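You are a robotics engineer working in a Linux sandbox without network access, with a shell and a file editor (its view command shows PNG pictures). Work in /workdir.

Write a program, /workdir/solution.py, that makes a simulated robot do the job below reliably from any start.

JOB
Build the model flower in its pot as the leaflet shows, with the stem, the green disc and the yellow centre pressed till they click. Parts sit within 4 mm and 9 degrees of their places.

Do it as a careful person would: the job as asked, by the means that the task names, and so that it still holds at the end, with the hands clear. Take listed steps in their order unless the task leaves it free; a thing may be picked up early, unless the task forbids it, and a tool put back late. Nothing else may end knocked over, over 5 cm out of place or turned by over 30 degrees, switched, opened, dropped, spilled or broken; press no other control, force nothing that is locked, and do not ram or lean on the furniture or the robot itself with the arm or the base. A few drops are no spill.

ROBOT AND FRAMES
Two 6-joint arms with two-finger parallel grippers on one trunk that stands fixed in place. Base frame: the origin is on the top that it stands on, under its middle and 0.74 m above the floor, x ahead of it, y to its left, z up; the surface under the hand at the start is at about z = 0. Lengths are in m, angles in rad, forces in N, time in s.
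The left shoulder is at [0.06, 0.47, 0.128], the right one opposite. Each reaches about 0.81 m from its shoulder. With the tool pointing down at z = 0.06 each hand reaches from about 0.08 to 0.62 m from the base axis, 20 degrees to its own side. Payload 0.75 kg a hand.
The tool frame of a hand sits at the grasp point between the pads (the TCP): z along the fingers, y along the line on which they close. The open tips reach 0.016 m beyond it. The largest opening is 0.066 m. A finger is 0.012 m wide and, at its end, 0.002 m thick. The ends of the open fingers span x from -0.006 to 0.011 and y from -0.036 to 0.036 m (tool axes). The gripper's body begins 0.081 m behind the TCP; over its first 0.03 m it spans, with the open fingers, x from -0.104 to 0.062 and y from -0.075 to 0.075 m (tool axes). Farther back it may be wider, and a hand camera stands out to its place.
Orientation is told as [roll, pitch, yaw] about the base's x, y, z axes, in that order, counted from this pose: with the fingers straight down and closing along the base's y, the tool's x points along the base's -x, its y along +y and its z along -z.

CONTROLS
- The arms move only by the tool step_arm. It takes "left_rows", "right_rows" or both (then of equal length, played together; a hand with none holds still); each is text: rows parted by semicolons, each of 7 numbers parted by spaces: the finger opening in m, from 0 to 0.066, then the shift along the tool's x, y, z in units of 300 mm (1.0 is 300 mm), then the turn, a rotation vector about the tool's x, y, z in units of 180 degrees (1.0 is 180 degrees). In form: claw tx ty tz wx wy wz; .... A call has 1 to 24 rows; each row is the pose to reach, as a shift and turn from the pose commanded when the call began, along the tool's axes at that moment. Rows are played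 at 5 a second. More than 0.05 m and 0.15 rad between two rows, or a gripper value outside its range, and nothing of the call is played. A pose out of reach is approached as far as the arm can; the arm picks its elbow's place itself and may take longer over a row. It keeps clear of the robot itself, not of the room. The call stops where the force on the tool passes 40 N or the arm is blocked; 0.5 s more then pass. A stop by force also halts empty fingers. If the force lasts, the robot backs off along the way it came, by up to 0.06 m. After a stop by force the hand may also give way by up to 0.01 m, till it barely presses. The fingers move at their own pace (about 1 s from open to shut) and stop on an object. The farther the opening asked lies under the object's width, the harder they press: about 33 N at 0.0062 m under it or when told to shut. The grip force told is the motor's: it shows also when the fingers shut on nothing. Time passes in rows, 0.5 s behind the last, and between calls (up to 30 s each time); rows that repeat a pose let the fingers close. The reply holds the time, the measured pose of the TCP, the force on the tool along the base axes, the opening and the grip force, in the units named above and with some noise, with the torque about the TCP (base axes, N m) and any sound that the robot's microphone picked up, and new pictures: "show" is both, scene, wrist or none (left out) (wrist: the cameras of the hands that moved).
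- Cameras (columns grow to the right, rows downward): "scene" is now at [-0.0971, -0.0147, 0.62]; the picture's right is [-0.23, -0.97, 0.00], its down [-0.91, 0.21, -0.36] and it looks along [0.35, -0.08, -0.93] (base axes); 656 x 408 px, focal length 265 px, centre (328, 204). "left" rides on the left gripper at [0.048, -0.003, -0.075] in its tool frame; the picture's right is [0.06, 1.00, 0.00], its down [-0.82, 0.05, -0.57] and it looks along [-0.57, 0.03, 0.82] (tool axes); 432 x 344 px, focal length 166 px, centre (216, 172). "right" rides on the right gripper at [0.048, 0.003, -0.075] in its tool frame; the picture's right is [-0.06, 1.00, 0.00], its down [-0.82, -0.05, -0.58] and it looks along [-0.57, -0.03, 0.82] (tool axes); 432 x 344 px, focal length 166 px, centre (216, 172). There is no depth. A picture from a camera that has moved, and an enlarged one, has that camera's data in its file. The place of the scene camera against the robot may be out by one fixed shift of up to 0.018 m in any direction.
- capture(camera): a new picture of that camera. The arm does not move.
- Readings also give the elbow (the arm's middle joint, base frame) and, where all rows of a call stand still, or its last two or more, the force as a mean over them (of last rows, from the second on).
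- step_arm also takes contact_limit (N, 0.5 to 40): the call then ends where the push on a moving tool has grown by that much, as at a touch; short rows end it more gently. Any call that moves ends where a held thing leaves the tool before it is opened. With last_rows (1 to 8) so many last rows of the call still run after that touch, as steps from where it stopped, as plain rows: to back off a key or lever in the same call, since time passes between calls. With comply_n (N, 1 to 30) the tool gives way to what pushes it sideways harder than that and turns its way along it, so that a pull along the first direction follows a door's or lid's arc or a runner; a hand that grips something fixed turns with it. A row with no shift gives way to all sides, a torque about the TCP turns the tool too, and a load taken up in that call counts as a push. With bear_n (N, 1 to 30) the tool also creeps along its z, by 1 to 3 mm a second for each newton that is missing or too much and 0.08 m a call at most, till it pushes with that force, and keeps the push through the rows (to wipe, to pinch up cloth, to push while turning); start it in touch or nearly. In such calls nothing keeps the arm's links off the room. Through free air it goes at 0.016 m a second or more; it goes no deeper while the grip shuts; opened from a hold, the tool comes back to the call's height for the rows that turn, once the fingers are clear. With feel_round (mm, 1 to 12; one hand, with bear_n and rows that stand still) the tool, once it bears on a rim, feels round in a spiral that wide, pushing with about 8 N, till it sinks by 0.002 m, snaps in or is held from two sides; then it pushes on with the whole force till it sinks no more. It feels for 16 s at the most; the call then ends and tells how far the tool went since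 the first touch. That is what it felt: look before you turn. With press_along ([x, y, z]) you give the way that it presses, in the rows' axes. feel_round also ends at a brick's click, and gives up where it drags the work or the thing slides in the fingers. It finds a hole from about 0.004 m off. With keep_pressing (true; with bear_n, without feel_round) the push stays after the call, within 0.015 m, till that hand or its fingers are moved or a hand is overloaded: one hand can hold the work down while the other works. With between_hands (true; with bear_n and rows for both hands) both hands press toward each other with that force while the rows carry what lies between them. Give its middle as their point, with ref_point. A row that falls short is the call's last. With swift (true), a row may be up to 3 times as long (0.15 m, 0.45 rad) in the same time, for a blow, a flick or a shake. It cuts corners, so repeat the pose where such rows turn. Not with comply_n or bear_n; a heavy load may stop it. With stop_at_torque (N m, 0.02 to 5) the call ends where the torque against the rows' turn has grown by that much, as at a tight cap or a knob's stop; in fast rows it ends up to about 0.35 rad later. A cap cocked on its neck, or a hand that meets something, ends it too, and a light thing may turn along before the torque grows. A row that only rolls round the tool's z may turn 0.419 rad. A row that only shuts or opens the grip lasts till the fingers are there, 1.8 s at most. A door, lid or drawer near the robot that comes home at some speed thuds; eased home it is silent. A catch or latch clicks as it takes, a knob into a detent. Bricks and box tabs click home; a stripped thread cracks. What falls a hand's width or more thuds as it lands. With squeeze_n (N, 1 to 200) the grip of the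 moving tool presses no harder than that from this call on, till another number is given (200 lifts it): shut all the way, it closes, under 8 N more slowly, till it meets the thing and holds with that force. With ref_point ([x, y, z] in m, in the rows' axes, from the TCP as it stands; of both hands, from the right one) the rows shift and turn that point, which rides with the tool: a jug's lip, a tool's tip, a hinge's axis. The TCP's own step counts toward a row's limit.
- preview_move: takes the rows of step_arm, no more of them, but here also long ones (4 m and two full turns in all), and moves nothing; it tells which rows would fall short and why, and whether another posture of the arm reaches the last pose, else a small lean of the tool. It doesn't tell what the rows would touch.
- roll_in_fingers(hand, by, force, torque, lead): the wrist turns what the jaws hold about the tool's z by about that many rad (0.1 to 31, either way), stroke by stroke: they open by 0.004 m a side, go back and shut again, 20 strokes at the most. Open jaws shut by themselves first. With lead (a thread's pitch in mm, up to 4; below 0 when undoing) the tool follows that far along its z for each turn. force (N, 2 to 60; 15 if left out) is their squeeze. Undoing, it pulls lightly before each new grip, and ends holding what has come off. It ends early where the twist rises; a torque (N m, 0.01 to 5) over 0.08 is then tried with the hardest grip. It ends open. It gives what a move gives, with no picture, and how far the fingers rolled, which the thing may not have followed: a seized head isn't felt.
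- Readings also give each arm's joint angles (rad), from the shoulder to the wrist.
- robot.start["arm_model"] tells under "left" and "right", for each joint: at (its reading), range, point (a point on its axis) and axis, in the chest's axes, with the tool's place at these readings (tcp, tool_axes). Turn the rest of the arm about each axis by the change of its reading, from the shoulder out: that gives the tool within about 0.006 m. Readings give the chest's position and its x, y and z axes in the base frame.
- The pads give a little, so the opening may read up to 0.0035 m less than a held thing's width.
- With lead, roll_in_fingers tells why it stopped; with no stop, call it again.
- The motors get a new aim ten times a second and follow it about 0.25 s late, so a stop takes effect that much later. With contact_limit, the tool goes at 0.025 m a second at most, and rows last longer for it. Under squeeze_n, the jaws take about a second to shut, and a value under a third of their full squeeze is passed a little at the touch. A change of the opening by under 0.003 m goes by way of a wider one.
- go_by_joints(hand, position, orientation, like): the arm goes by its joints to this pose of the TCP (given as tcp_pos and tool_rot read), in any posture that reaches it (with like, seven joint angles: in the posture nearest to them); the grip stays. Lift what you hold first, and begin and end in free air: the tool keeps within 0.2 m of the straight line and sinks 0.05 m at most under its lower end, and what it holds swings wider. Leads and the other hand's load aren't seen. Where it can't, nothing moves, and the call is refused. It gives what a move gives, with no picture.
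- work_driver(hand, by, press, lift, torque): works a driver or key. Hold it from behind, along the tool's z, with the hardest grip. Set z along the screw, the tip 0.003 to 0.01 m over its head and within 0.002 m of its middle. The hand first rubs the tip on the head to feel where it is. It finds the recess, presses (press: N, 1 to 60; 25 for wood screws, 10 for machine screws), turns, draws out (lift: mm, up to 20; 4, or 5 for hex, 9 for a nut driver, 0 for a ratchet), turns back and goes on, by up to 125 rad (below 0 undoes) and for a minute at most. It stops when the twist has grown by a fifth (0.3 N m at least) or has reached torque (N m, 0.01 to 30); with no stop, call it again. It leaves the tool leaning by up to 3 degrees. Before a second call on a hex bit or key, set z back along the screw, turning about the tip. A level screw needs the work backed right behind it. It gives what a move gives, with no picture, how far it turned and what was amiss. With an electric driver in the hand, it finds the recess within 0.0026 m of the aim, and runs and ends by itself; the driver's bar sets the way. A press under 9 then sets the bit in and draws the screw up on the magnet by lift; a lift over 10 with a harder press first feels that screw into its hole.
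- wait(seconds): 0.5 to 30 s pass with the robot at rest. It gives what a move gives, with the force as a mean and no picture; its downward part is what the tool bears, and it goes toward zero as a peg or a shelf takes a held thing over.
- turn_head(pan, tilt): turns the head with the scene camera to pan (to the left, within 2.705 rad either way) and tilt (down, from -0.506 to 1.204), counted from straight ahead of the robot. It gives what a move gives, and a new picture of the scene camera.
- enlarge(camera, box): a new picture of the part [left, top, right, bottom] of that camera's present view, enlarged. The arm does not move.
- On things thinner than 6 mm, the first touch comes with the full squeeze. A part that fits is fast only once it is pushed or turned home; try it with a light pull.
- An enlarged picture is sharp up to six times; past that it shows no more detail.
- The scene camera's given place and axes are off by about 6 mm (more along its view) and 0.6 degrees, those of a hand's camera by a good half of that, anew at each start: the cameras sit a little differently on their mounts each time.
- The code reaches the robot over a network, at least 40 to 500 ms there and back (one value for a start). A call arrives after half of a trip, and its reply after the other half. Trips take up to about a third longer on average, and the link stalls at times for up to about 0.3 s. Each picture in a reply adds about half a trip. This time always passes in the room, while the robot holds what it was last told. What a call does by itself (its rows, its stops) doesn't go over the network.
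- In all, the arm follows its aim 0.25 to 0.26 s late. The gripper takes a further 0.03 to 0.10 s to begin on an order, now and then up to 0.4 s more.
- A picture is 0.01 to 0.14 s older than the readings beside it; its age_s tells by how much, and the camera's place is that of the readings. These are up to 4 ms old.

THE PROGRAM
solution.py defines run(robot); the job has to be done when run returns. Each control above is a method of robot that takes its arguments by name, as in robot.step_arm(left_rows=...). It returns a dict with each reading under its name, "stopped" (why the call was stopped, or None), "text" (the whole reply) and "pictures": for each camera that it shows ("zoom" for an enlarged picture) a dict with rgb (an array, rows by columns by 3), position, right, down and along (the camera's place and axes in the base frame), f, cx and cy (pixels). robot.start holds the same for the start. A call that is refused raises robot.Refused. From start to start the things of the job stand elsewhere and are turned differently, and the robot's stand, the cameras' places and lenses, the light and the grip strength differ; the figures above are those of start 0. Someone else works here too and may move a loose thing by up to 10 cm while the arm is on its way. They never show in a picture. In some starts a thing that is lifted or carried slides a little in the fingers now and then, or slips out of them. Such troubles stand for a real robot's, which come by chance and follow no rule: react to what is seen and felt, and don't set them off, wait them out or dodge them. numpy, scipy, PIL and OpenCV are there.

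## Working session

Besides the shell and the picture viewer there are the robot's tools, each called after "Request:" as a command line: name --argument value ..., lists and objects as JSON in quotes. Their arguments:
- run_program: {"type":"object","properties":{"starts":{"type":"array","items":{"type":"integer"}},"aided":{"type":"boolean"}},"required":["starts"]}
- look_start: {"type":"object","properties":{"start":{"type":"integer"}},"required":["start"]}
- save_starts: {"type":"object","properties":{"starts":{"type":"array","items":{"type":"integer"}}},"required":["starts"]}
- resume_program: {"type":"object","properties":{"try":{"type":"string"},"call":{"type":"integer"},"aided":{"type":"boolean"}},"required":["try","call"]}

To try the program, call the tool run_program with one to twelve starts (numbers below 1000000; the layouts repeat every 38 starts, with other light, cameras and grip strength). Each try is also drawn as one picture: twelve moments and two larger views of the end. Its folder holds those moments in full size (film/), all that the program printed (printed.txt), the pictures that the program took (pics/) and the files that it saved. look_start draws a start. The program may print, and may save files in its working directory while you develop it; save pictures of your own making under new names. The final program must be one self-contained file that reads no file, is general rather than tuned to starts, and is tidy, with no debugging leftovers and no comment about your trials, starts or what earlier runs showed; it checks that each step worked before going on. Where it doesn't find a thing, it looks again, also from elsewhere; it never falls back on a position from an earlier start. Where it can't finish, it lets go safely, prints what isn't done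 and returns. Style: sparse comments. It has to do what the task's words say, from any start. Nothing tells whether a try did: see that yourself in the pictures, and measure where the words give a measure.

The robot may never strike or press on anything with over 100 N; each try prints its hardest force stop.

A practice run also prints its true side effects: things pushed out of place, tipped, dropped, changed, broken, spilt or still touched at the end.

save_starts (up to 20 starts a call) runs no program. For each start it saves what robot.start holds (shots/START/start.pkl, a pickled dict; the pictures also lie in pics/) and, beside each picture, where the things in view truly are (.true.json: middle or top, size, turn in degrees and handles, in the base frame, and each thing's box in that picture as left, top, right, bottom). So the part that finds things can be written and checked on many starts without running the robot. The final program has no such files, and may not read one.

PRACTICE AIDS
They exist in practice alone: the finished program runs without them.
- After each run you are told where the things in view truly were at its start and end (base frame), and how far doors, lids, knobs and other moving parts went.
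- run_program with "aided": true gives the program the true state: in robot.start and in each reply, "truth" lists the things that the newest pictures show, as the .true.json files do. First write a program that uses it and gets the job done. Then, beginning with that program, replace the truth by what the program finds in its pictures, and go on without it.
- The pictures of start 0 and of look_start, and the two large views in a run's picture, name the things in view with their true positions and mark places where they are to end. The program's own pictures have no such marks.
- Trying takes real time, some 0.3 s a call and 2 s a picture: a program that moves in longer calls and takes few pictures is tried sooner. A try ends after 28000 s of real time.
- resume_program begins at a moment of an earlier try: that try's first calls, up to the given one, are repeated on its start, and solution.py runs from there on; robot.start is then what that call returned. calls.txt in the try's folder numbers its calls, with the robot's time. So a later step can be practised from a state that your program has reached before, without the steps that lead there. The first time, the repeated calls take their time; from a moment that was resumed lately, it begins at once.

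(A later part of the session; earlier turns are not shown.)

```bash
cd /workdir; ls runs/004_start0 runs/004_start0/*/; cut -c1-400 runs/004_start0/printed.txt | head -90; cat runs/004_start0/calls.txt
```

```text
runs/004_start0:
calls.txt
film
film.png
pics
printed.txt
solution.py

runs/004_start0/film/:
00_0s.png
01_0s.png
02_6s.png
03_6s.png
04_6s.png
05_6s.png
06_12s.png
07_12s.png
08_12s.png
09_12s.png
10_16s.png
11_16s.png

runs/004_start0/pics/:
000_left.json
000_left.png
000_right.json
000_right.png
000_scene.json
000_scene.png
003_scene.json
003_scene.png
004_zoom.json
004_zoom.png
005_zoom.json
005_zoom.png
006_zoom.json
006_zoom.png
007_zoom.json
007_zoom.png
008_zoom.json
008_zoom.png
009_zoom.json
009_zoom.png
010_zoom.json
010_zoom.png
011_zoom.json
011_zoom.png
012_zoom.json
012_zoom.png
014_zoom.json
014_zoom.png
015_zoom.json
015_zoom.png
016_zoom.json
016_zoom.png
017_zoom.json
017_zoom.png
018_zoom.json
018_zoom.png
019_zoom.json
019_zoom.png
dict_keys(['stopped', 'text', 't', 'left_tcp_pos', 'left_tool_rot', 'left_wrist_force', 'left_moment', 'left_opening', 'left_gripper_force', 'left_joint angles', 'left_elbow', 'right_tcp_pos', 'right_tool_rot', 'right_wrist_force', 'right_moment', 'right_opening', 'right_gripper_force', 'right_joint angles', 'right_elbow', 'chest position', 'chest axes', 'head pan, tilt', 'truth', 'pictures', 'arm
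[{'name': 'weighted flower pot', 'centre': [0.384, 0.051, 0.033], 'size': [0.098, 0.098, 0.066], 'yaw': 91.0, 'tilt': 0, 'foot_top_z': [0.0, 0.066]}, {'name': 'model petal', 'centre': [0.114, 0.305, 0.003], 'size': [0.068, 0.027, 0.024], 'yaw': 97.0, 'tilt': 18, 'foot_top_z': [-0.019, 0.025]}, {'name': 'model petal', 'centre': [0.292, 0.205, 0.009], 'size': [0.068, 0.027, 0.024], 'yaw': 88.0, 'til
t: 2.0
left_tcp_pos: [0.3054, 0.4995, 0.2946]
left_tool_rot: [0.0, 0.018, 0.003]
left_wrist_force: [12.8, 1.6, 8.7]
left_moment: [-0.02, -0.38, 0.03]
left_opening: 0.0661
left_gripper_force: 0.1
left_joint angles: [-0.119, -0.335, 0.0, 1.693, -0.002, 1.803, -0.117]
left_elbow: [0.0164, 0.465, 0.4303]
right_tcp_pos: [0.2774, -0.0858, 0.291]
right_tool_rot: [-0.01, 0.005, 0.001]
right_wrist_force: [-3.9, -7.0, -7.4]
right_moment: [0.35, -0.11, 0.01]
right_opening: 0.0661
right_gripper_force: 0.1
right_joint angles: [1.056, 0.365, 0.0, 0.853, 0.0, 1.936, 1.054]
right_elbow: [0.1405, -0.3291, 0.3875]
chest position: [-0.0, 0.0002, 0.1281]
chest axes: [[1.0, 0.0, 0.0], [0.0, 1.0, 0.0], [0.0, 0.0, 1.0]]
head pan, tilt: [-0.229, 1.201]
t: 4.7
left_tcp_pos: [0.3045, 0.5, 0.2943]
left_tool_rot: [0.0, 0.019, 0.004]
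left_wrist_force: [12.3, 1.0, 5.4]
left_moment: [0.04, -0.4, 0.07]
left_opening: 0.0661
left_gripper_force: 0.1
left_joint angles: [-0.12, -0.337, 0.0, 1.695, -0.002, 1.803, -0.117]
left_elbow: [0.0164, 0.465, 0.4303]
right_tcp_pos: [0.3029, -0.5506, 0.2943]
right_tool_rot: [0.007, 0.023, -0.002]
right_wrist_force: [11.1, -2.9, 8.3]
right_moment: [0.05, 0.44, -0.03]
right_opening: 0.0661
right_gripper_force: 0.0
right_joint angles: [-0.319, -0.304, 0.0, 1.667, 0.0, 1.803, -0.319]
right_elbow: [0.0268, -0.4618, 0.4316]
chest position: [-0.0, 0.0002, 0.1281]
chest axes: [[1.0, -0.0001, 0.0], [0.0001, 1.0, 0.0], [0.0, 0.0, 1.0]]
head pan, tilt: [-0.229, 1.201]
dict_keys(['stopped', 'text', 't', 'left_tcp_pos', 'left_tool_rot', 'left_wrist_force', 'left_moment', 'left_opening', 'left_gripper_force', 'left_joint angles', 'left_elbow', 'right_tcp_pos', 'right_tool_rot', 'right_wrist_force', 'right_moment', 'right_opening', 'right_gripper_force', 'right_joint angles', 'right_elbow', 'chest position', 'chest axes', 'head pan, tilt', 'truth', 'pictures'])
t: 6.5
left_tcp_pos: [0.3042, 0.5001, 0.2942]
left_tool_rot: [0.0, 0.021, 0.004]
left_wrist_force: [10.7, 0.4, 5.8]
left_moment: [0.04, -0.3, 0.02]
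left_opening: 0.0661
left_gripper_force: 0.1
left_joint angles: [-0.12, -0.337, 0.0, 1.696, -0.002, 1.805, -0.117]
left_elbow: [0.0176, 0.4666, 0.4319]
right_tcp_pos: [0.3027, -0.5507, 0.2942]
right_tool_rot: [0.007, 0.023, -0.002]
right_wrist_force: [10.1, -1.5, 7.4]
right_moment: [0.03, 0.32, -0.07]
right_opening: 0.0661
right_gripper_force: 0.1
right_joint angles: [-0.319, -0.304, 0.0, 1.667, 0.0, 1.803, -0.319]
right_elbow: [0.0268, -0.4618, 0.4316]
chest position: [-0.0, 0.0002, 0.1281]
chest axes: [[1.0, 0.0, 0.0], [0.0, 1.0, 0.0], [0.0, 0.0, 1.0]]
head pan, tilt: [0.0, 0.902]
[{'name': 'weighted flower pot', 'centre': [0.384, 0.051, 0.033], 'size': [0.098, 0.098, 0.066], 'yaw': 91.0, 'tilt': 0, 'foot_top_z': [0.0, 0.066]}, {'name': 'model petal', 'centre': [0.114, 0.305, 0.003], 'size': [0.068, 0.027, 0.024], 'yaw': 97.0, 'tilt': 18, 'foot_top_z': [-0.019, 0.025]}, {'name': 'model petal', 'centre': [0.292, 0.205, 0.009], 'size': [0.068, 0.027, 0.024], 'yaw': 88.0, 'til
2.52 times; it has an f, cx and cy of its own (408, 656, 3) 668.1 396.1 356.6
5.96 times; it has an f, cx and cy of its own (408, 656, 3) 1579.2 733.5 484.3
5.96 times; it has an f, cx and cy of its own (408, 656, 3) 1579.2 763.3 704.9
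5.96 times; it has an f, cx and cy of its own (408, 656, 3) 1579.2 477.1 484.3
5.96 times; it has an f, cx and cy of its own (408, 656, 3) 1579.2 489.0 704.9
5.96 times; it has an f, cx and cy of its own (408, 656, 3) 1579.2 220.7 484.3
5.96 times; it has an f, cx and cy of its own (408, 656, 3) 1579.2 214.7 704.9
8.16 times; it has an f, cx and cy of its own (408, 656, 3) 2160.8 483.0 171.4
6.56 times; it has an f, cx and cy of its own (408, 656, 3) 1737.1 846.2 223.7
10.93 times; it has an f, cx and cy of its own (408, 656, 3) 2895.2 -164.0 275.1
10.93 times; it has an f, cx and cy of its own (408, 656, 3) 2895.2 1574.4 -632.4
8.20 times; it has an f, cx and cy of its own (408, 656, 3) 2171.4 623.2 -685.7
8.16 times; it has an f, cx and cy of its own (408, 656, 3) 2160.8 613.6 -310.1
3.28 times; it has an f, cx and cy of its own (408, 656, 3) 868.6 649.4 108.9
3.28 times; it has an f, cx and cy of its own (408, 656, 3) 868.6 105.0 108.9
1 2.0 s go_by_joints
2 4.7 s go_by_joints
3 6.5 s turn_head
4 7.1 s enlarge
5 7.7 s enlarge
6 8.3 s enlarge
7 8.9 s enlarge
8 9.6 s enlarge
9 10.2 s enlarge
10 10.8 s enlarge
11 11.3 s enlarge
12 11.9 s enlarge
13 12.6 s enlarge
14 13.2 s enlarge
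15 13.9 s enlarge
16 14.4 s enlarge
17 15.1 s enlarge
18 15.7 s enlarge
```

View /workdir/runs/004_start0/film.png

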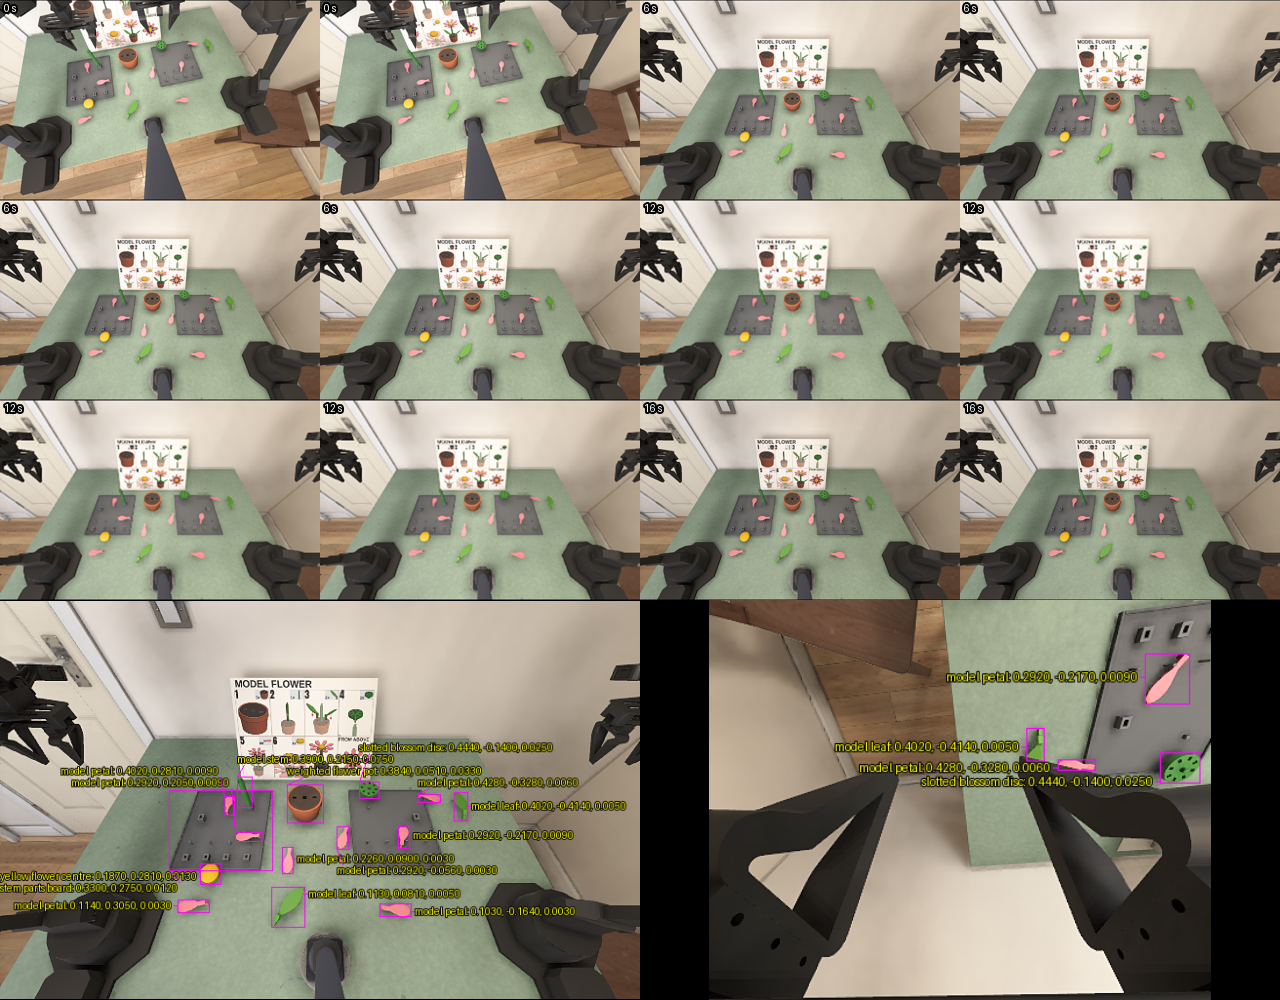

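```bash
cd /workdir; mkdir -p tools tmp; cat > tools/mont.py <<'EOF'
import sys
from PIL import Image, ImageDraw
def mont(files,out,cols=2,scale=1.0,label=True):
    ims=[Image.open(f).convert('RGB') if isinstance(f,str) else Image.fromarray(f) for f in files]
    ims=[i.resize((int(i.width*scale),int(i.height*scale)),Image.LANCZOS) if scale!=1 else i for i in ims]
    w=max(i.width for i in ims);h=max(i.height for i in ims)
    rows=(len(ims)+cols-1)//cols
    M=Image.new('RGB',(w*cols,h*rows))
    for k,i in enumerate(ims):
        if label and isinstance(files[k],str): ImageDraw.Draw(i).text((2,2),files[k].split('/')[-1],fill=(255,255,0))
        M.paste(i,(w*(k%cols),h*(k//cols)))
    M.save(out)
if __name__=='__main__':
    mont(sys.argv[4:],sys.argv[1],int(sys.argv[2]),float(sys.argv[3]))
EOF
P=runs/004_start0/pics; python3 tools/mont.py tmp/a.png 3 1 $P/006_zoom.png $P/008_zoom.png $P/010_zoom.png $P/005_zoom.png $P/007_zoom.png $P/009_zoom.png;  python3 tools/mont.py tmp/b.png 2 1 $P/01[1-9]_zoom.png
```

```text
(no output)
```

View /workdir/tmp/a.png

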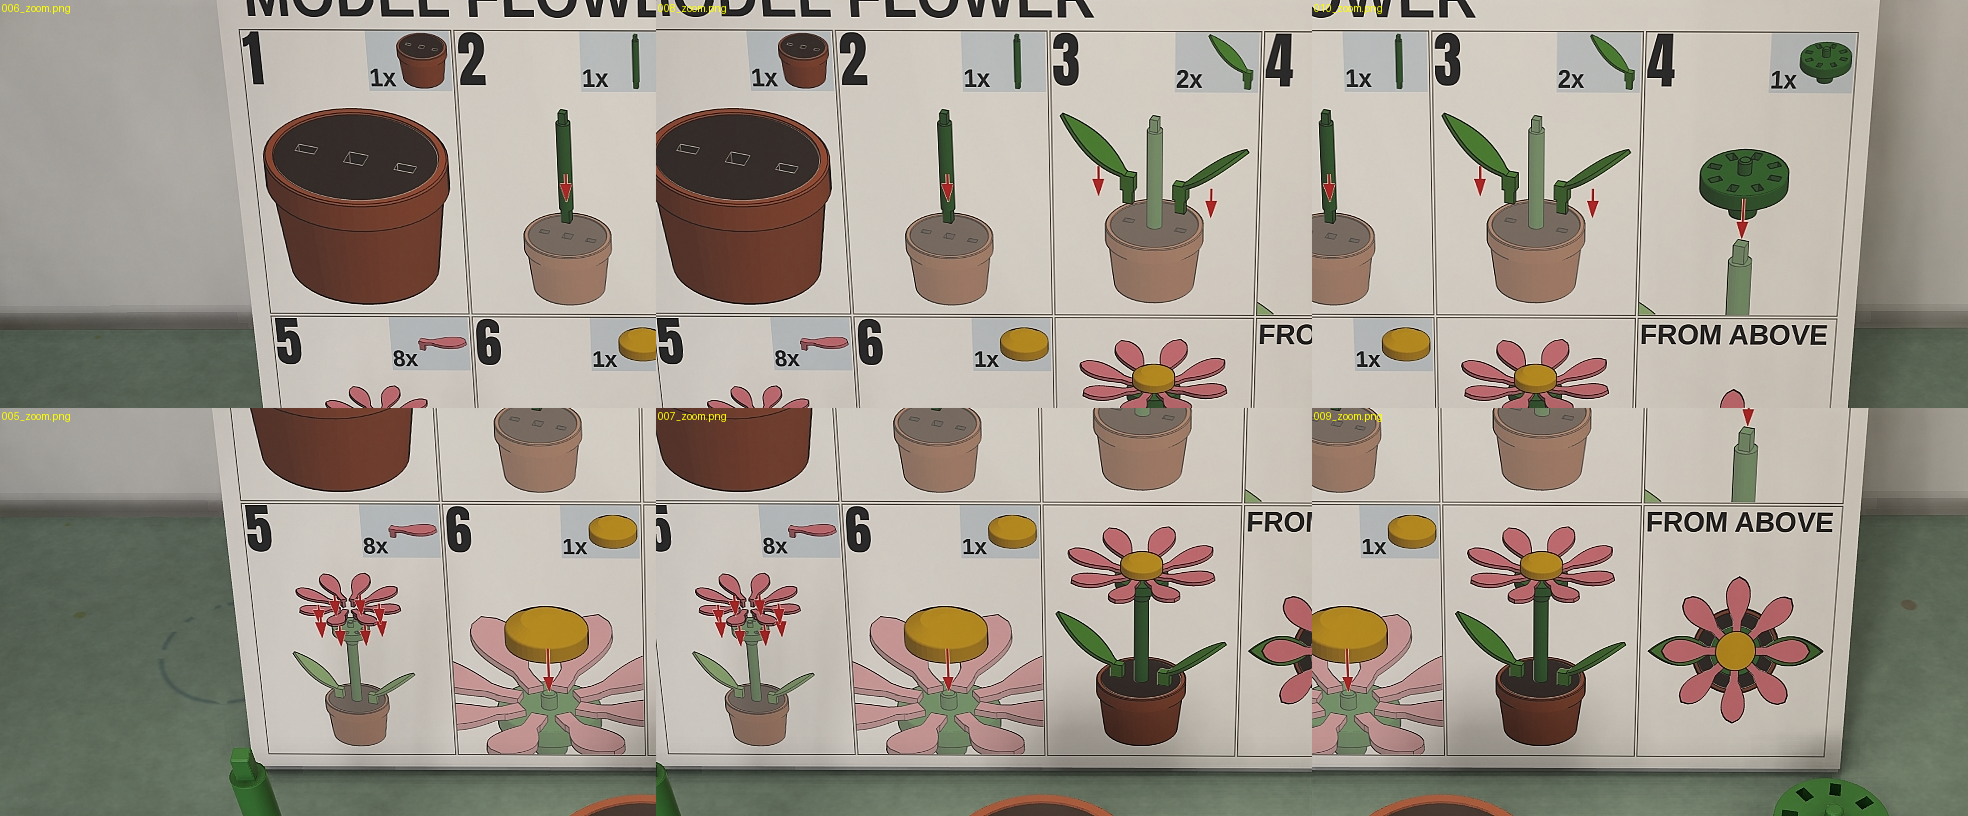

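View /workdir/tmp/b.png

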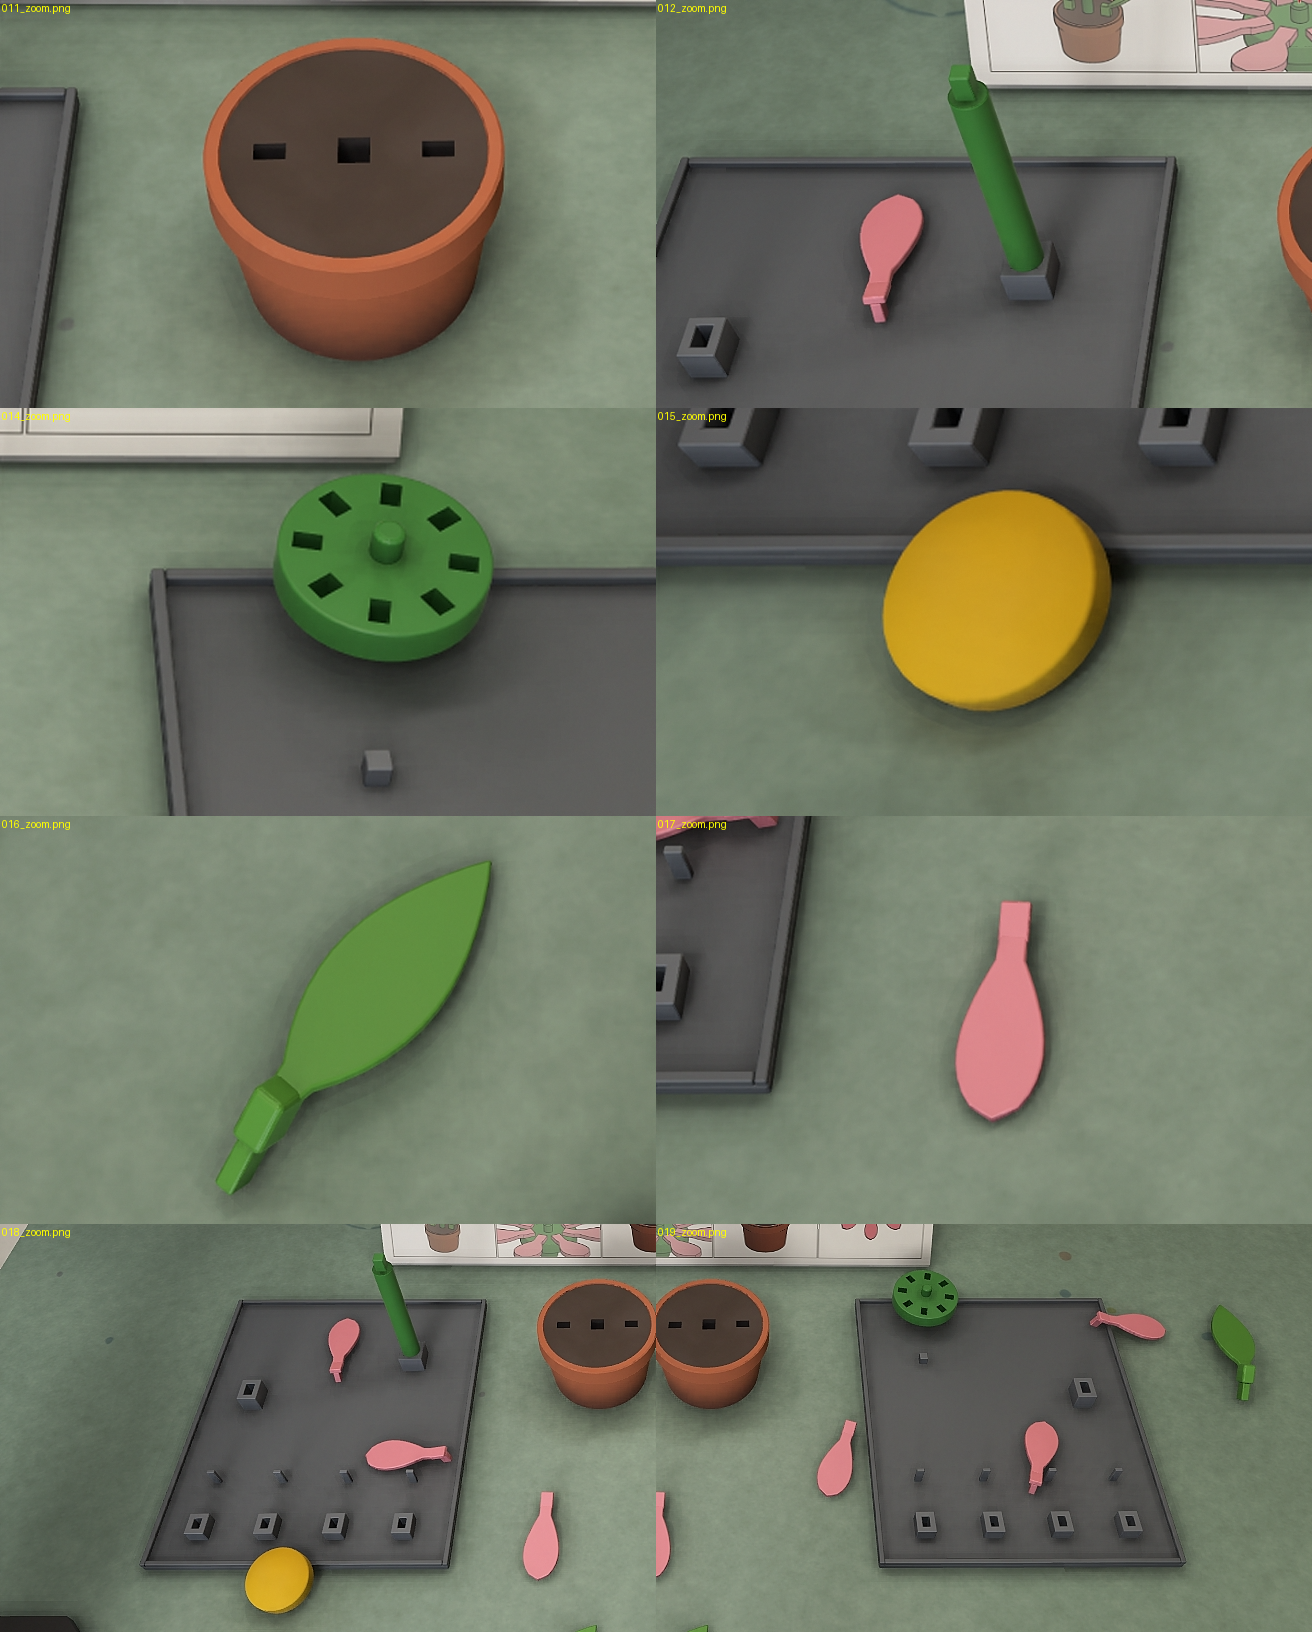

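```bash
cd /workdir; python3 - <<'EOF'
import json,collections
import numpy as np
allt={}
names=collections.Counter()
for s in range(38):
    d={}
    for c in ('scene','left','right'):
        for o in json.load(open(f'/workdir/shots/{s}/pics/000_{c}.true.json'))['things']:
            d[(o['name'],tuple(o.get('centre',o.get('top',[0]))))]=o
    t=list(d.values()); allt[s]=t
    for o in t: names[(o['name'],tuple(o.get('size',[])))]+=1
    g=lambda n:[o for o in t if n==o['name']]
    f=lambda o:(tuple(int(1000*v) for v in o['centre']),o.get('yaw'),o.get('tilt'))
    print(s,'pot',[f(o)[:2] for o in g('weighted flower pot')],'stem',[f(o) for o in g('model stem')],'disc',[f(o)[::2] for o in g('slotted blossom disc')],'ctr',[f(o)[::2] for o in g('yellow flower centre')],'leaf',[o.get('tilt') for o in g('model leaf')],'pet',len(g('model petal')),[o.get('tilt') for o in g('model petal') if o.get('tilt')!=18],'lf',[f(o)[0][:2] for o in t if 'leaflet' in o['name']])
for k,v in names.items(): print(k,v)
import pickle; pickle.dump(allt,open('tmp/allt.pkl','wb'))
for n in ('model petal','model leaf'):
    P=np.array([o['centre'] for t in allt.values() for o in t if o['name']==n]); print(n,P.min(0),P.max(0))
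    print(sorted(o['tilt'] for t in allt.values() for o in t if o['name']==n))
EOF
python3 tools/mont.py tmp/a.png 3 1 $(for i in 2 3 4 5 6 7 8 9 10 11 12 13; do echo shots/$i/pics/000_scene.png; done)
```

```text
0 pot [((384, 51, 33), 91.0)] stem [((390, 215, 75), -90.0, 0)] disc [((444, -140, 25), 0)] ctr [((187, 281, 13), 10)] leaf [50, 50] pet 8 [23] lf []
1 pot [((318, -42, 33), -85.0)] stem [((391, 99, 75), -93.0, 0)] disc [((416, -252, 25), 0)] ctr [((172, 335, 11), 0)] leaf [50, 53] pet 8 [15, 10, 23, 12] lf []
2 pot [((342, -40, 33), 8.0)] stem [((390, 115, 75), -90.0, 0)] disc [((93, -154, 19), 0)] ctr [((528, 200, 11), 0)] leaf [60, 50] pet 8 [] lf []
3 pot [((312, -21, 33), -173.0)] stem [((390, 115, 75), -90.0, 0)] disc [((434, -63, 19), 0)] ctr [((433, 219, 17), 0)] leaf [46, 50] pet 8 [65, 15, 23, 24] lf [(609, -23)]
4 pot [((208, 19, 33), -91.0)] stem [((240, 165, 75), -90.0, 0)] disc [((217, -223, 25), 0)] ctr [((94, 63, 11), 0)] leaf [53, 50] pet 8 [6, 10] lf [(449, -31)]
5 pot [((310, 40, 33), -93.0)] stem [((385, 209, 75), -85.0, 0)] disc [((427, -129, 25), 0)] ctr [((249, 458, 11), 0)] leaf [146, 50] pet 8 [51, 23, 30] lf []
6 pot [((252, 6, 33), -94.0)] stem [((290, 215, 75), -90.0, 0)] disc [((321, -115, 25), 0)] ctr [((300, 300, 17), 0)] leaf [50, 46] pet 8 [23, 172] lf [(501, 67)]
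7 pot [((288, -42, 33), -107.0)] stem [((350, 106, 75), -90.0, 0)] disc [((422, -195, 25), 0)] ctr [((405, 174, 17), 0)] leaf [50, 50] pet 8 [] lf []
8 pot [((393, 54, 33), 165.0)] stem [((390, 215, 75), -90.0, 0)] disc [((402, -126, 25), 0)] ctr [((338, 463, 11), 0)] leaf [53, 46] pet 8 [70, 27, 68] lf []
9 pot [((347, 11, 33), 136.0)] stem [((344, 160, 75), -89.0, 0)] disc [((435, -274, 19), 0)] ctr [((333, 417, 11), 0)] leaf [82, 53] pet 8 [69, 23] lf [(542, 13)]
10 pot [((405, 35, 33), -142.0)] stem [((390, 215, 75), -90.0, 0)] disc [((434, -173, 25), 0)] ctr [((105, 283, 11), 0)] leaf [50, 50] pet 8 [9, 26, 62] lf []
11 pot [((342, -33, 33), -174.0)] stem [((390, 115, 75), -90.0, 0)] disc [((504, -346, 19), 0)] ctr [((220, 9, 11), 0)] leaf [58, 50] pet 8 [172, 24, 11, 34, 19] lf []
12 pot [((311, -42, 33), -96.0)] stem [((390, 115, 75), -90.0, 0)] disc [((356, -155, 19), 0)] ctr [((439, 199, 17), 0)] leaf [50, 46] pet 8 [24, 31, 9] lf []
13 pot [((293, 59, 33), 12.0)] stem [((390, 215, 75), -90.0, 0)] disc [((403, -155, 25), 0)] ctr [((254, 470, 11), 0)] leaf [48, 50] pet 8 [20, 60, 23, 16] lf []
14 pot [((323, -33, 33), 49.0)] stem [((340, 165, 75), -90.0, 0)] disc [((298, -177, 25), 0)] ctr [((267, 216, 17), 0)] leaf [50, 46] pet 8 [10, 15, 16] lf [(555, -49)]
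15 pot [((297, -75, 33), 176.0)] stem [((390, 115, 75), -90.0, 0)] disc [((423, -214, 25), 0)] ctr [((413, -96, 11), 0)] leaf [53, 50] pet 8 [76, 15] lf []
16 pot [((325, -106, 33), -96.0)] stem [((390, 115, 75), -90.0, 0)] disc [((443, -15, 19), 0)] ctr [((391, 367, 11), 0)] leaf [50, 43] pet 8 [15, 10] lf []
17 pot [((309, -72, 33), -19.0)] stem [((390, 115, 75), -90.0, 0)] disc [((426, -111, 19), 0)] ctr [((441, -3, 11), 0)] leaf [50, 49] pet 8 [29, 14] lf []
18 pot [((357, -84, 33), -120.0)] stem [((340, 115, 75), -90.0, 0)] disc [((208, -457, 19), 0)] ctr [((232, 125, 17), 0)] leaf [45, 50] pet 8 [9, 9, 15, 25] lf []
19 pot [((246, -37, 33), 69.0)] stem [((332, 187, 75), -83.0, 0)] disc [((213, -324, 26), 4)] ctr [((405, 276, 13), 10)] leaf [53, 50] pet 8 [8, 24, 15] lf []
20 pot [((392, -16, 33), 179.0)] stem [((390, 115, 75), -90.0, 0)] disc [((426, -196, 25), 0)] ctr [((434, 166, 17), 0)] leaf [50, 44] pet 8 [24, 30] lf []
21 pot [((202, -64, 33), -155.0)] stem [((290, 115, 75), -90.0, 0)] disc [((331, -206, 25), 0)] ctr [((348, -45, 11), 0)] leaf [85, 50] pet 8 [23, 0, 23] lf [(504, -46)]
22 pot [((253, -27, 33), -159.0)] stem [((338, 158, 75), -92.0, 0)] disc [((378, -338, 25), 0)] ctr [((281, 220, 17), 0)] leaf [53, 146] pet 8 [23, 23, 24, 10, 29] lf [(542, 29)]
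23 pot [((314, 17, 33), -47.0)] stem [((410, 206, 75), -90.0, 0)] disc [((419, -137, 25), 0)] ctr [((428, 294, 17), 0)] leaf [50, 53] pet 8 [23, 15, 24] lf []
24 pot [((342, 71, 33), -41.0)] stem [((390, 215, 75), -90.0, 0)] disc [((377, -134, 25), 0)] ctr [((339, 453, 11), 0)] leaf [55, 50] pet 8 [] lf []
25 pot [((308, -51, 33), 79.0)] stem [((340, 165, 75), -90.0, 0)] disc [((374, 59, 19), 0)] ctr [((394, 161, 17), 0)] leaf [53, 50] pet 8 [16, 172, 26] lf []
26 pot [((292, 59, 33), 168.0)] stem [((376, 199, 75), -89.0, 0)] disc [((182, -377, 19), 0)] ctr [((172, 275, 13), 10)] leaf [50, 68] pet 8 [0, 89] lf []
27 pot [((312, -63, 33), -82.0)] stem [((402, 107, 75), -92.0, 0)] disc [((257, -443, 19), 0)] ctr [((315, 365, 11), 0)] leaf [53, 50] pet 8 [9, 23] lf []
28 pot [((379, -22, 33), -86.0)] stem [((390, 115, 75), -90.0, 0)] disc [((445, -240, 25), 0)] ctr [((187, 352, 11), 0)] leaf [50, 53] pet 8 [30, 10] lf []
29 pot [((283, -85, 33), -171.0)] stem [((386, 103, 75), -87.0, 0)] disc [((293, -419, 26), 4)] ctr [((404, 191, 17), 0)] leaf [53, 53] pet 8 [28, 24] lf []
30 pot [((248, 14, 33), -42.0)] stem [((340, 165, 75), -90.0, 0)] disc [((348, -220, 25), 0)] ctr [((454, 273, 11), 0)] leaf [50, 50] pet 8 [27, 66, 9] lf [(555, -16)]
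31 pot [((277, -87, 33), 159.0)] stem [((376, 102, 75), -90.0, 0)] disc [((384, -223, 25), 0)] ctr [((241, 35, 13), 10)] leaf [53, 50] pet 8 [23, 25] lf []
32 pot [((270, -102, 33), -1.0)] stem [((390, 115, 75), -90.0, 0)] disc [((76, -123, 19), 0)] ctr [((235, 357, 11), 0)] leaf [50, 50] pet 8 [35, 19, 27] lf []
33 pot [((293, -80, 33), -87.0)] stem [((390, 115, 75), -90.0, 0)] disc [((138, -187, 19), 0)] ctr [((194, 354, 11), 0)] leaf [50, 50] pet 8 [9, 23] lf [(577, -105)]
34 pot [((314, -51, 33), 88.0)] stem [((390, 115, 75), -90.0, 0)] disc [((291, -246, 25), 0)] ctr [((425, 209, 17), 0)] leaf [53, 50] pet 8 [20, 20, 9] lf []
35 pot [((245, -19, 33), -136.0)] stem [((344, 156, 75), -83.0, 0)] disc [((298, -226, 25), 0)] ctr [((375, 28, 11), 0)] leaf [57, 63] pet 8 [23, 172, 27, 30] lf [(545, -48)]
36 pot [((299, 20, 33), 53.0)] stem [((390, 215, 75), -90.0, 0)] disc [((391, -124, 25), 0)] ctr [((136, 310, 11), 0)] leaf [146, 53] pet 8 [25, 37] lf []
37 pot [((230, 8, 33), -80.0)] stem [((340, 165, 75), -90.0, 0)] disc [((319, -331, 25), 3)] ctr [((202, 397, 11), 0)] leaf [59, 146] pet 8 [] lf [(541, 0)]
('weighted flower pot', (0.098, 0.098, 0.066)) 38
('model petal', (0.068, 0.027, 0.024)) 304
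('model leaf', (0.079, 0.034, 0.083)) 76
('model stem', (0.016, 0.016, 0.134)) 38
('slotted blossom disc', (0.058, 0.058, 0.038)) 38
('yellow flower centre', (0.046, 0.046, 0.022)) 38
('stem parts board', (0.23, 0.26, 0.024)) 34
('blossom parts board', (0.23, 0.26, 0.024)) 30
('model flower leaflet', (0.42, 0.193, 0.265)) 11
('door lever', ()) 1
model petal [-0.055 -0.509  0.003] [0.599 0.466 0.021]
[0, 0, 6, 8, 9, 9, 9, 9, 9, 9, 9, 9, 10, 10, 10, 10, 10, 10, 11, 12, 14, 15, 15, 15, 15, 15, 15, 15, 15, 16, 16, 16, 18, 18, 18, 18, 18, 18, 18, 18, 18, 18, 18, 18, 18, 18, 18, 18, 18, 18, 18, 18, 18, 18, 18, 18, 18, 18, 18, 18, 18, 18, 18, 18, 18, 18, 18, 18, 18, 18, 18, 18, 18, 18, 18, 18, 18, 18, 18, 18, 18, 18, 18, 18, 18, 18, 18, 18, 18, 18, 18, 18, 18, 18, 18, 18, 18, 18, 18, 18, 18, 18, 18, 18, 18, 18, 18, 18, 18, 18, 18, 18, 18, 18, 18, 18, 18, 18, 18, 18, 18, 18, 18, 18, 18, 18, 18, 18, 18, 18, 18, 18, 18, 18, 18, 18, 18, 18, 18, 18, 18, 18, 18, 18, 18, 18, 18, 18, 18, 18, 18, 18, 18, 18, 18, 18, 18, 18, 18, 18, 18, 18, 18, 18, 18, 18, 18, 18, 18, 18, 18, 18, 18, 18, 18, 18, 18, 18, 18, 18, 18, 18, 18, 18, 18, 18, 18, 18, 18, 18, 18, 18, 18, 18, 18, 18, 18, 18, 18, 18, 18, 18, 18, 18, 18, 18, 18, 18, 18, 18, 18, 18, 18, 18, 18, 18, 18, 18, 18, 18, 18, 18, 18, 18, 18, 18, 18, 18, 18, 18, 18, 18, 18, 18, 18, 18, 18, 18, 18, 18, 18, 19, 19, 20, 20, 20, 23, 23, 23, 23, 23, 23, 23, 23, 23, 23, 23, 23, 23, 23, 23, 23, 24, 24, 24, 24, 24, 24, 24, 24, 25, 25, 25, 26, 26, 27, 27, 27, 27, 28, 29, 29, 30, 30, 30, 30, 31, 34, 35, 37, 51, 60, 62, 65, 66, 68, 69, 70, 76, 89, 172, 172, 172, 172]
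model leaf [ 0.018 -0.508  0.005] [0.579 0.448 0.026]
[43, 44, 45, 46, 46, 46, 46, 46, 48, 49, 50, 50, 50, 50, 50, 50, 50, 50, 50, 50, 50, 50, 50, 50, 50, 50, 50, 50, 50, 50, 50, 50, 50, 50, 50, 50, 50, 50, 50, 50, 50, 50, 50, 50, 50, 50, 50, 53, 53, 53, 53, 53, 53, 53, 53, 53, 53, 53, 53, 53, 53, 53, 53, 55, 57, 58, 59, 60, 63, 68, 82, 85, 146, 146, 146, 146]
```

View /workdir/tmp/a.png

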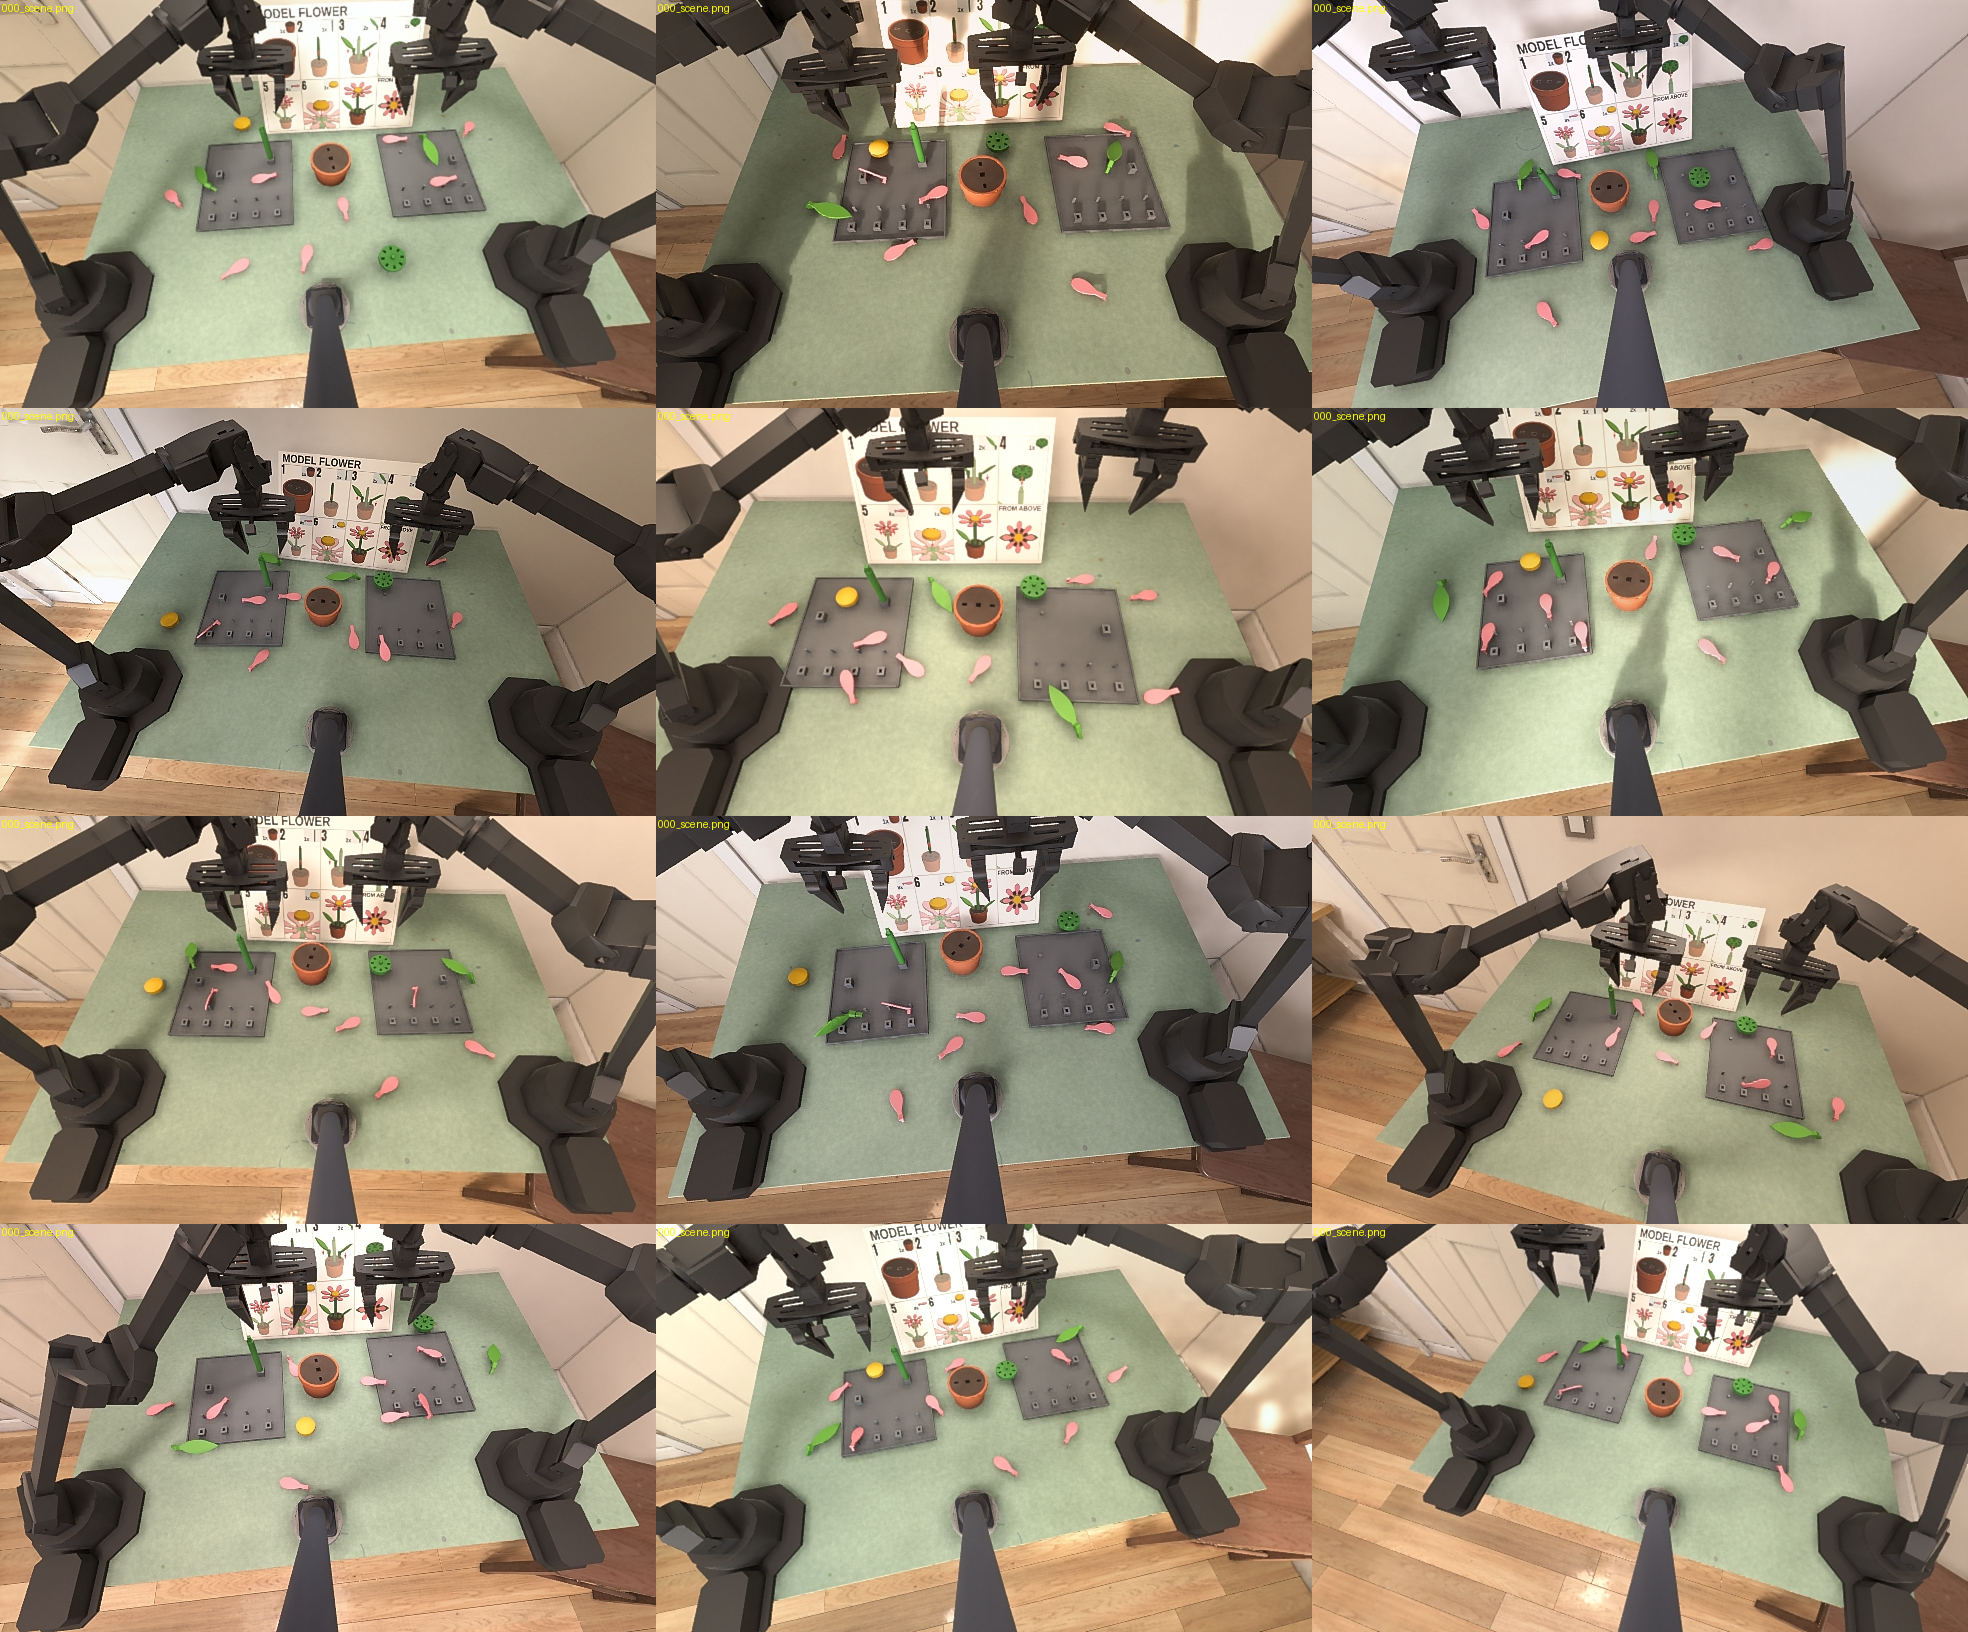

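```bash
cd /workdir; cat > tmp/k.py <<'EOF'
import pickle,numpy as np
from scipy.spatial.transform import Rotation as Ro
np.set_printoptions(precision=4,suppress=True,linewidth=150)
for st in (0,5):
  s=pickle.load(open(f'shots/{st}/start.pkl','rb'))
  for h in ('left','right'):
    m=s['arm_model'][h]
    T=np.eye(4);P=[];A=[]
    for a,p,q in zip(m['axis'],m['point'],m['at']):
        a=np.array(a);p=np.array(p)
        P.append(T[:3,:3]@p+T[:3,3]);A.append(T[:3,:3]@a)
        if not a.any(): continue
        R=Ro.from_rotvec(-q*a/np.linalg.norm(a)).as_matrix()
        E=np.eye(4);E[:3,:3]=R;E[:3,3]=p-R@p
        T=T@E
    if st==0: print(np.c_[P,A])
    print(T[:3,:3]@m['tcp']+T[:3,3],(T[:3,:3]@np.array(m['tool_axes']).T).ravel())
for st in range(0,38,3):
  s=pickle.load(open(f'shots/{st}/start.pkl','rb'))
  out=[]
  for h in ('left','right'):
    R=Ro.from_euler('xyz',s[h+'_tool_rot']).as_matrix()@np.diag([-1,1,-1]);p=np.array(s[h+'_tcp_pos'])
    c=s['pictures'][h]
    out+=[R.T@(c['position']-p),R.T@c['along'],c['f']]
  print(st,*out,s['pictures']['scene']['f'],s['pictures']['scene']['position'],s['chest position'])
import cv2,scipy;print(cv2.__version__,scipy.__version__,np.__version__)
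EOF
python3 tmp/k.py; python3 -c "import matplotlib" ; python3 -c "import mujoco"; python3 -c "import numba"; which gcc
```

```text
[[ 0.06    0.47   -0.048   0.      0.     -1.    ]
 [ 0.06    0.47    0.     -0.      1.      0.    ]
 [ 0.06    0.47    0.      0.      0.      0.    ]
 [ 0.1196  0.47    0.3001 -0.      1.      0.    ]
 [ 0.1196  0.47    0.5     0.0001 -0.     -1.    ]
 [ 0.1196  0.4701  0.6001 -0.0001  1.     -0.    ]
 [ 0.1196  0.47    0.7049  0.0001 -0.0001 -1.    ]]
[0.1195 0.47   0.7998] [ 1.      0.0006 -0.0008 -0.0007  1.      0.0001  0.0008 -0.0001  1.    ]
[[ 0.06   -0.47   -0.048   0.      0.      1.    ]
 [ 0.06   -0.47    0.     -0.0001  1.      0.    ]
 [ 0.06   -0.47    0.      0.      0.      0.    ]
 [ 0.1195 -0.47    0.3001 -0.0001  1.      0.    ]
 [ 0.1195 -0.47    0.5001  0.      0.      1.    ]
 [ 0.1195 -0.47    0.6001 -0.0001  1.      0.0001]
 [ 0.1195 -0.47    0.7049 -0.     -0.0001  1.    ]]
[ 0.1194 -0.4701  0.7999] [ 1.     -0.001  -0.0008  0.0009  1.     -0.0001  0.0007  0.0001  1.    ]
[0.1195 0.4699 0.7998] [ 1.      0.001  -0.0008 -0.001   1.0001 -0.      0.0007 -0.      1.    ]
[ 0.1194 -0.47    0.7998] [ 1.     -0.0006 -0.0009  0.0007  1.      0.      0.0009 -0.      1.    ]
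0 [ 0.0484 -0.003  -0.0751] [-0.5747  0.0339  0.8176] 166.1 [ 0.0485  0.0048 -0.0745] [-0.5749 -0.0344  0.8175] 166.1 264.8 [-0.0971 -0.0147  0.62  ] [-0.0, 0.0002, 0.1281]
3 [ 0.0478 -0.0024 -0.0755] [-0.5738  0.0321  0.8184] 166.1 [ 0.0456  0.0031 -0.0742] [-0.5735 -0.0357  0.8185] 166.1 323.3 [-0.0819 -0.0036  0.6305] [0.0001, 0.0, 0.1279]
6 [ 0.0477 -0.0026 -0.0755] [-0.574   0.0359  0.8181] 166.1 [ 0.0444  0.0019 -0.0726] [-0.5734 -0.0349  0.8185] 166.1 311.3 [-0.0833  0.0007  0.6292] [-0.0001, 0.0, 0.1281]
9 [ 0.0487 -0.0026 -0.0749] [-0.5754  0.0336  0.8171] 166.1 [ 0.046   0.003  -0.0744] [-0.5734 -0.0351  0.8185] 166.1 287.6 [-0.092  -0.0065  0.6225] [0.0, -0.0001, 0.128]
12 [ 0.0479 -0.0029 -0.0752] [-0.5741  0.036   0.818 ] 166.1 [ 0.0465  0.0039 -0.0743] [-0.5737 -0.0331  0.8183] 166.1 268.8 [-0.0899 -0.0155  0.6251] [-0.0001, -0.0001, 0.1279]
15 [ 0.0482 -0.0032 -0.0752] [-0.5742  0.0346  0.8181] 166.1 [ 0.0494  0.0043 -0.0741] [-0.5729 -0.0338  0.8189] 166.1 297.8 [-0.0895 -0.0112  0.6248] [-0.0001, -0.0, 0.1281]
18 [ 0.0475 -0.0032 -0.0754] [-0.5736  0.0354  0.8184] 166.1 [ 0.0493  0.0012 -0.0747] [-0.5734 -0.0339  0.8186] 166.1 305.8 [-0.0938 -0.0049  0.6212] [0.0001, -0.0001, 0.1278]
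21 [ 0.0478 -0.0032 -0.0757] [-0.5751  0.0349  0.8172] 166.1 [ 0.0499  0.0017 -0.0744] [-0.5738 -0.0359  0.8182] 166.1 285.6 [-0.0899 -0.0094  0.6244] [-0.0, 0.0001, 0.128]
24 [ 0.0487 -0.0029 -0.0753] [-0.5732  0.0346  0.8188] 166.1 [ 0.0479  0.0049 -0.0746] [-0.5737 -0.0339  0.8184] 166.1 270.6 [-0.0857  0.0124  0.6281] [-0.0002, 0.0001, 0.1279]
27 [ 0.048  -0.0028 -0.0757] [-0.5736  0.0329  0.8186] 166.1 [ 0.0487  0.0045 -0.0742] [-0.5745 -0.0358  0.8177] 166.1 298.0 [-0.072  -0.0151  0.6421] [-0.0001, 0.0, 0.1279]
30 [ 0.0476 -0.0032 -0.0753] [-0.5739  0.0333  0.8182] 166.1 [ 0.0495  0.0011 -0.0744] [-0.5745 -0.0345  0.8177] 166.1 306.5 [-0.09   0.006  0.624] [0.0001, 0.0001, 0.1281]
33 [ 0.0473 -0.0028 -0.0756] [-0.5728  0.0341  0.819 ] 166.1 [ 0.0489  0.001  -0.0744] [-0.5735 -0.0352  0.8184] 166.1 328.8 [-0.0789 -0.0039  0.6334] [0.0, -0.0, 0.1282]
36 [ 0.0481 -0.0023 -0.0753] [-0.5743  0.0354  0.8178] 166.1 [ 0.0473  0.0046 -0.0744] [-0.575  -0.0355  0.8174] 166.1 308.2 [-0.0879 -0.0027  0.6254] [0.0, 0.0, 0.128]
4.12.0 1.16.1 2.3.5Traceback (most recent call last):
  File "<string>", line 1, in <module>
    import matplotlib
ModuleNotFoundError: No module named 'matplotlib'
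Traceback (most recent call last):
  File "<string>", line 1, in <module>
    import numba
ModuleNotFoundError: No module named 'numba'
which: no gcc in (/usr/local/sbin:/usr/local/bin:/usr/sbin:/usr/bin:/sbin:/bin)
```

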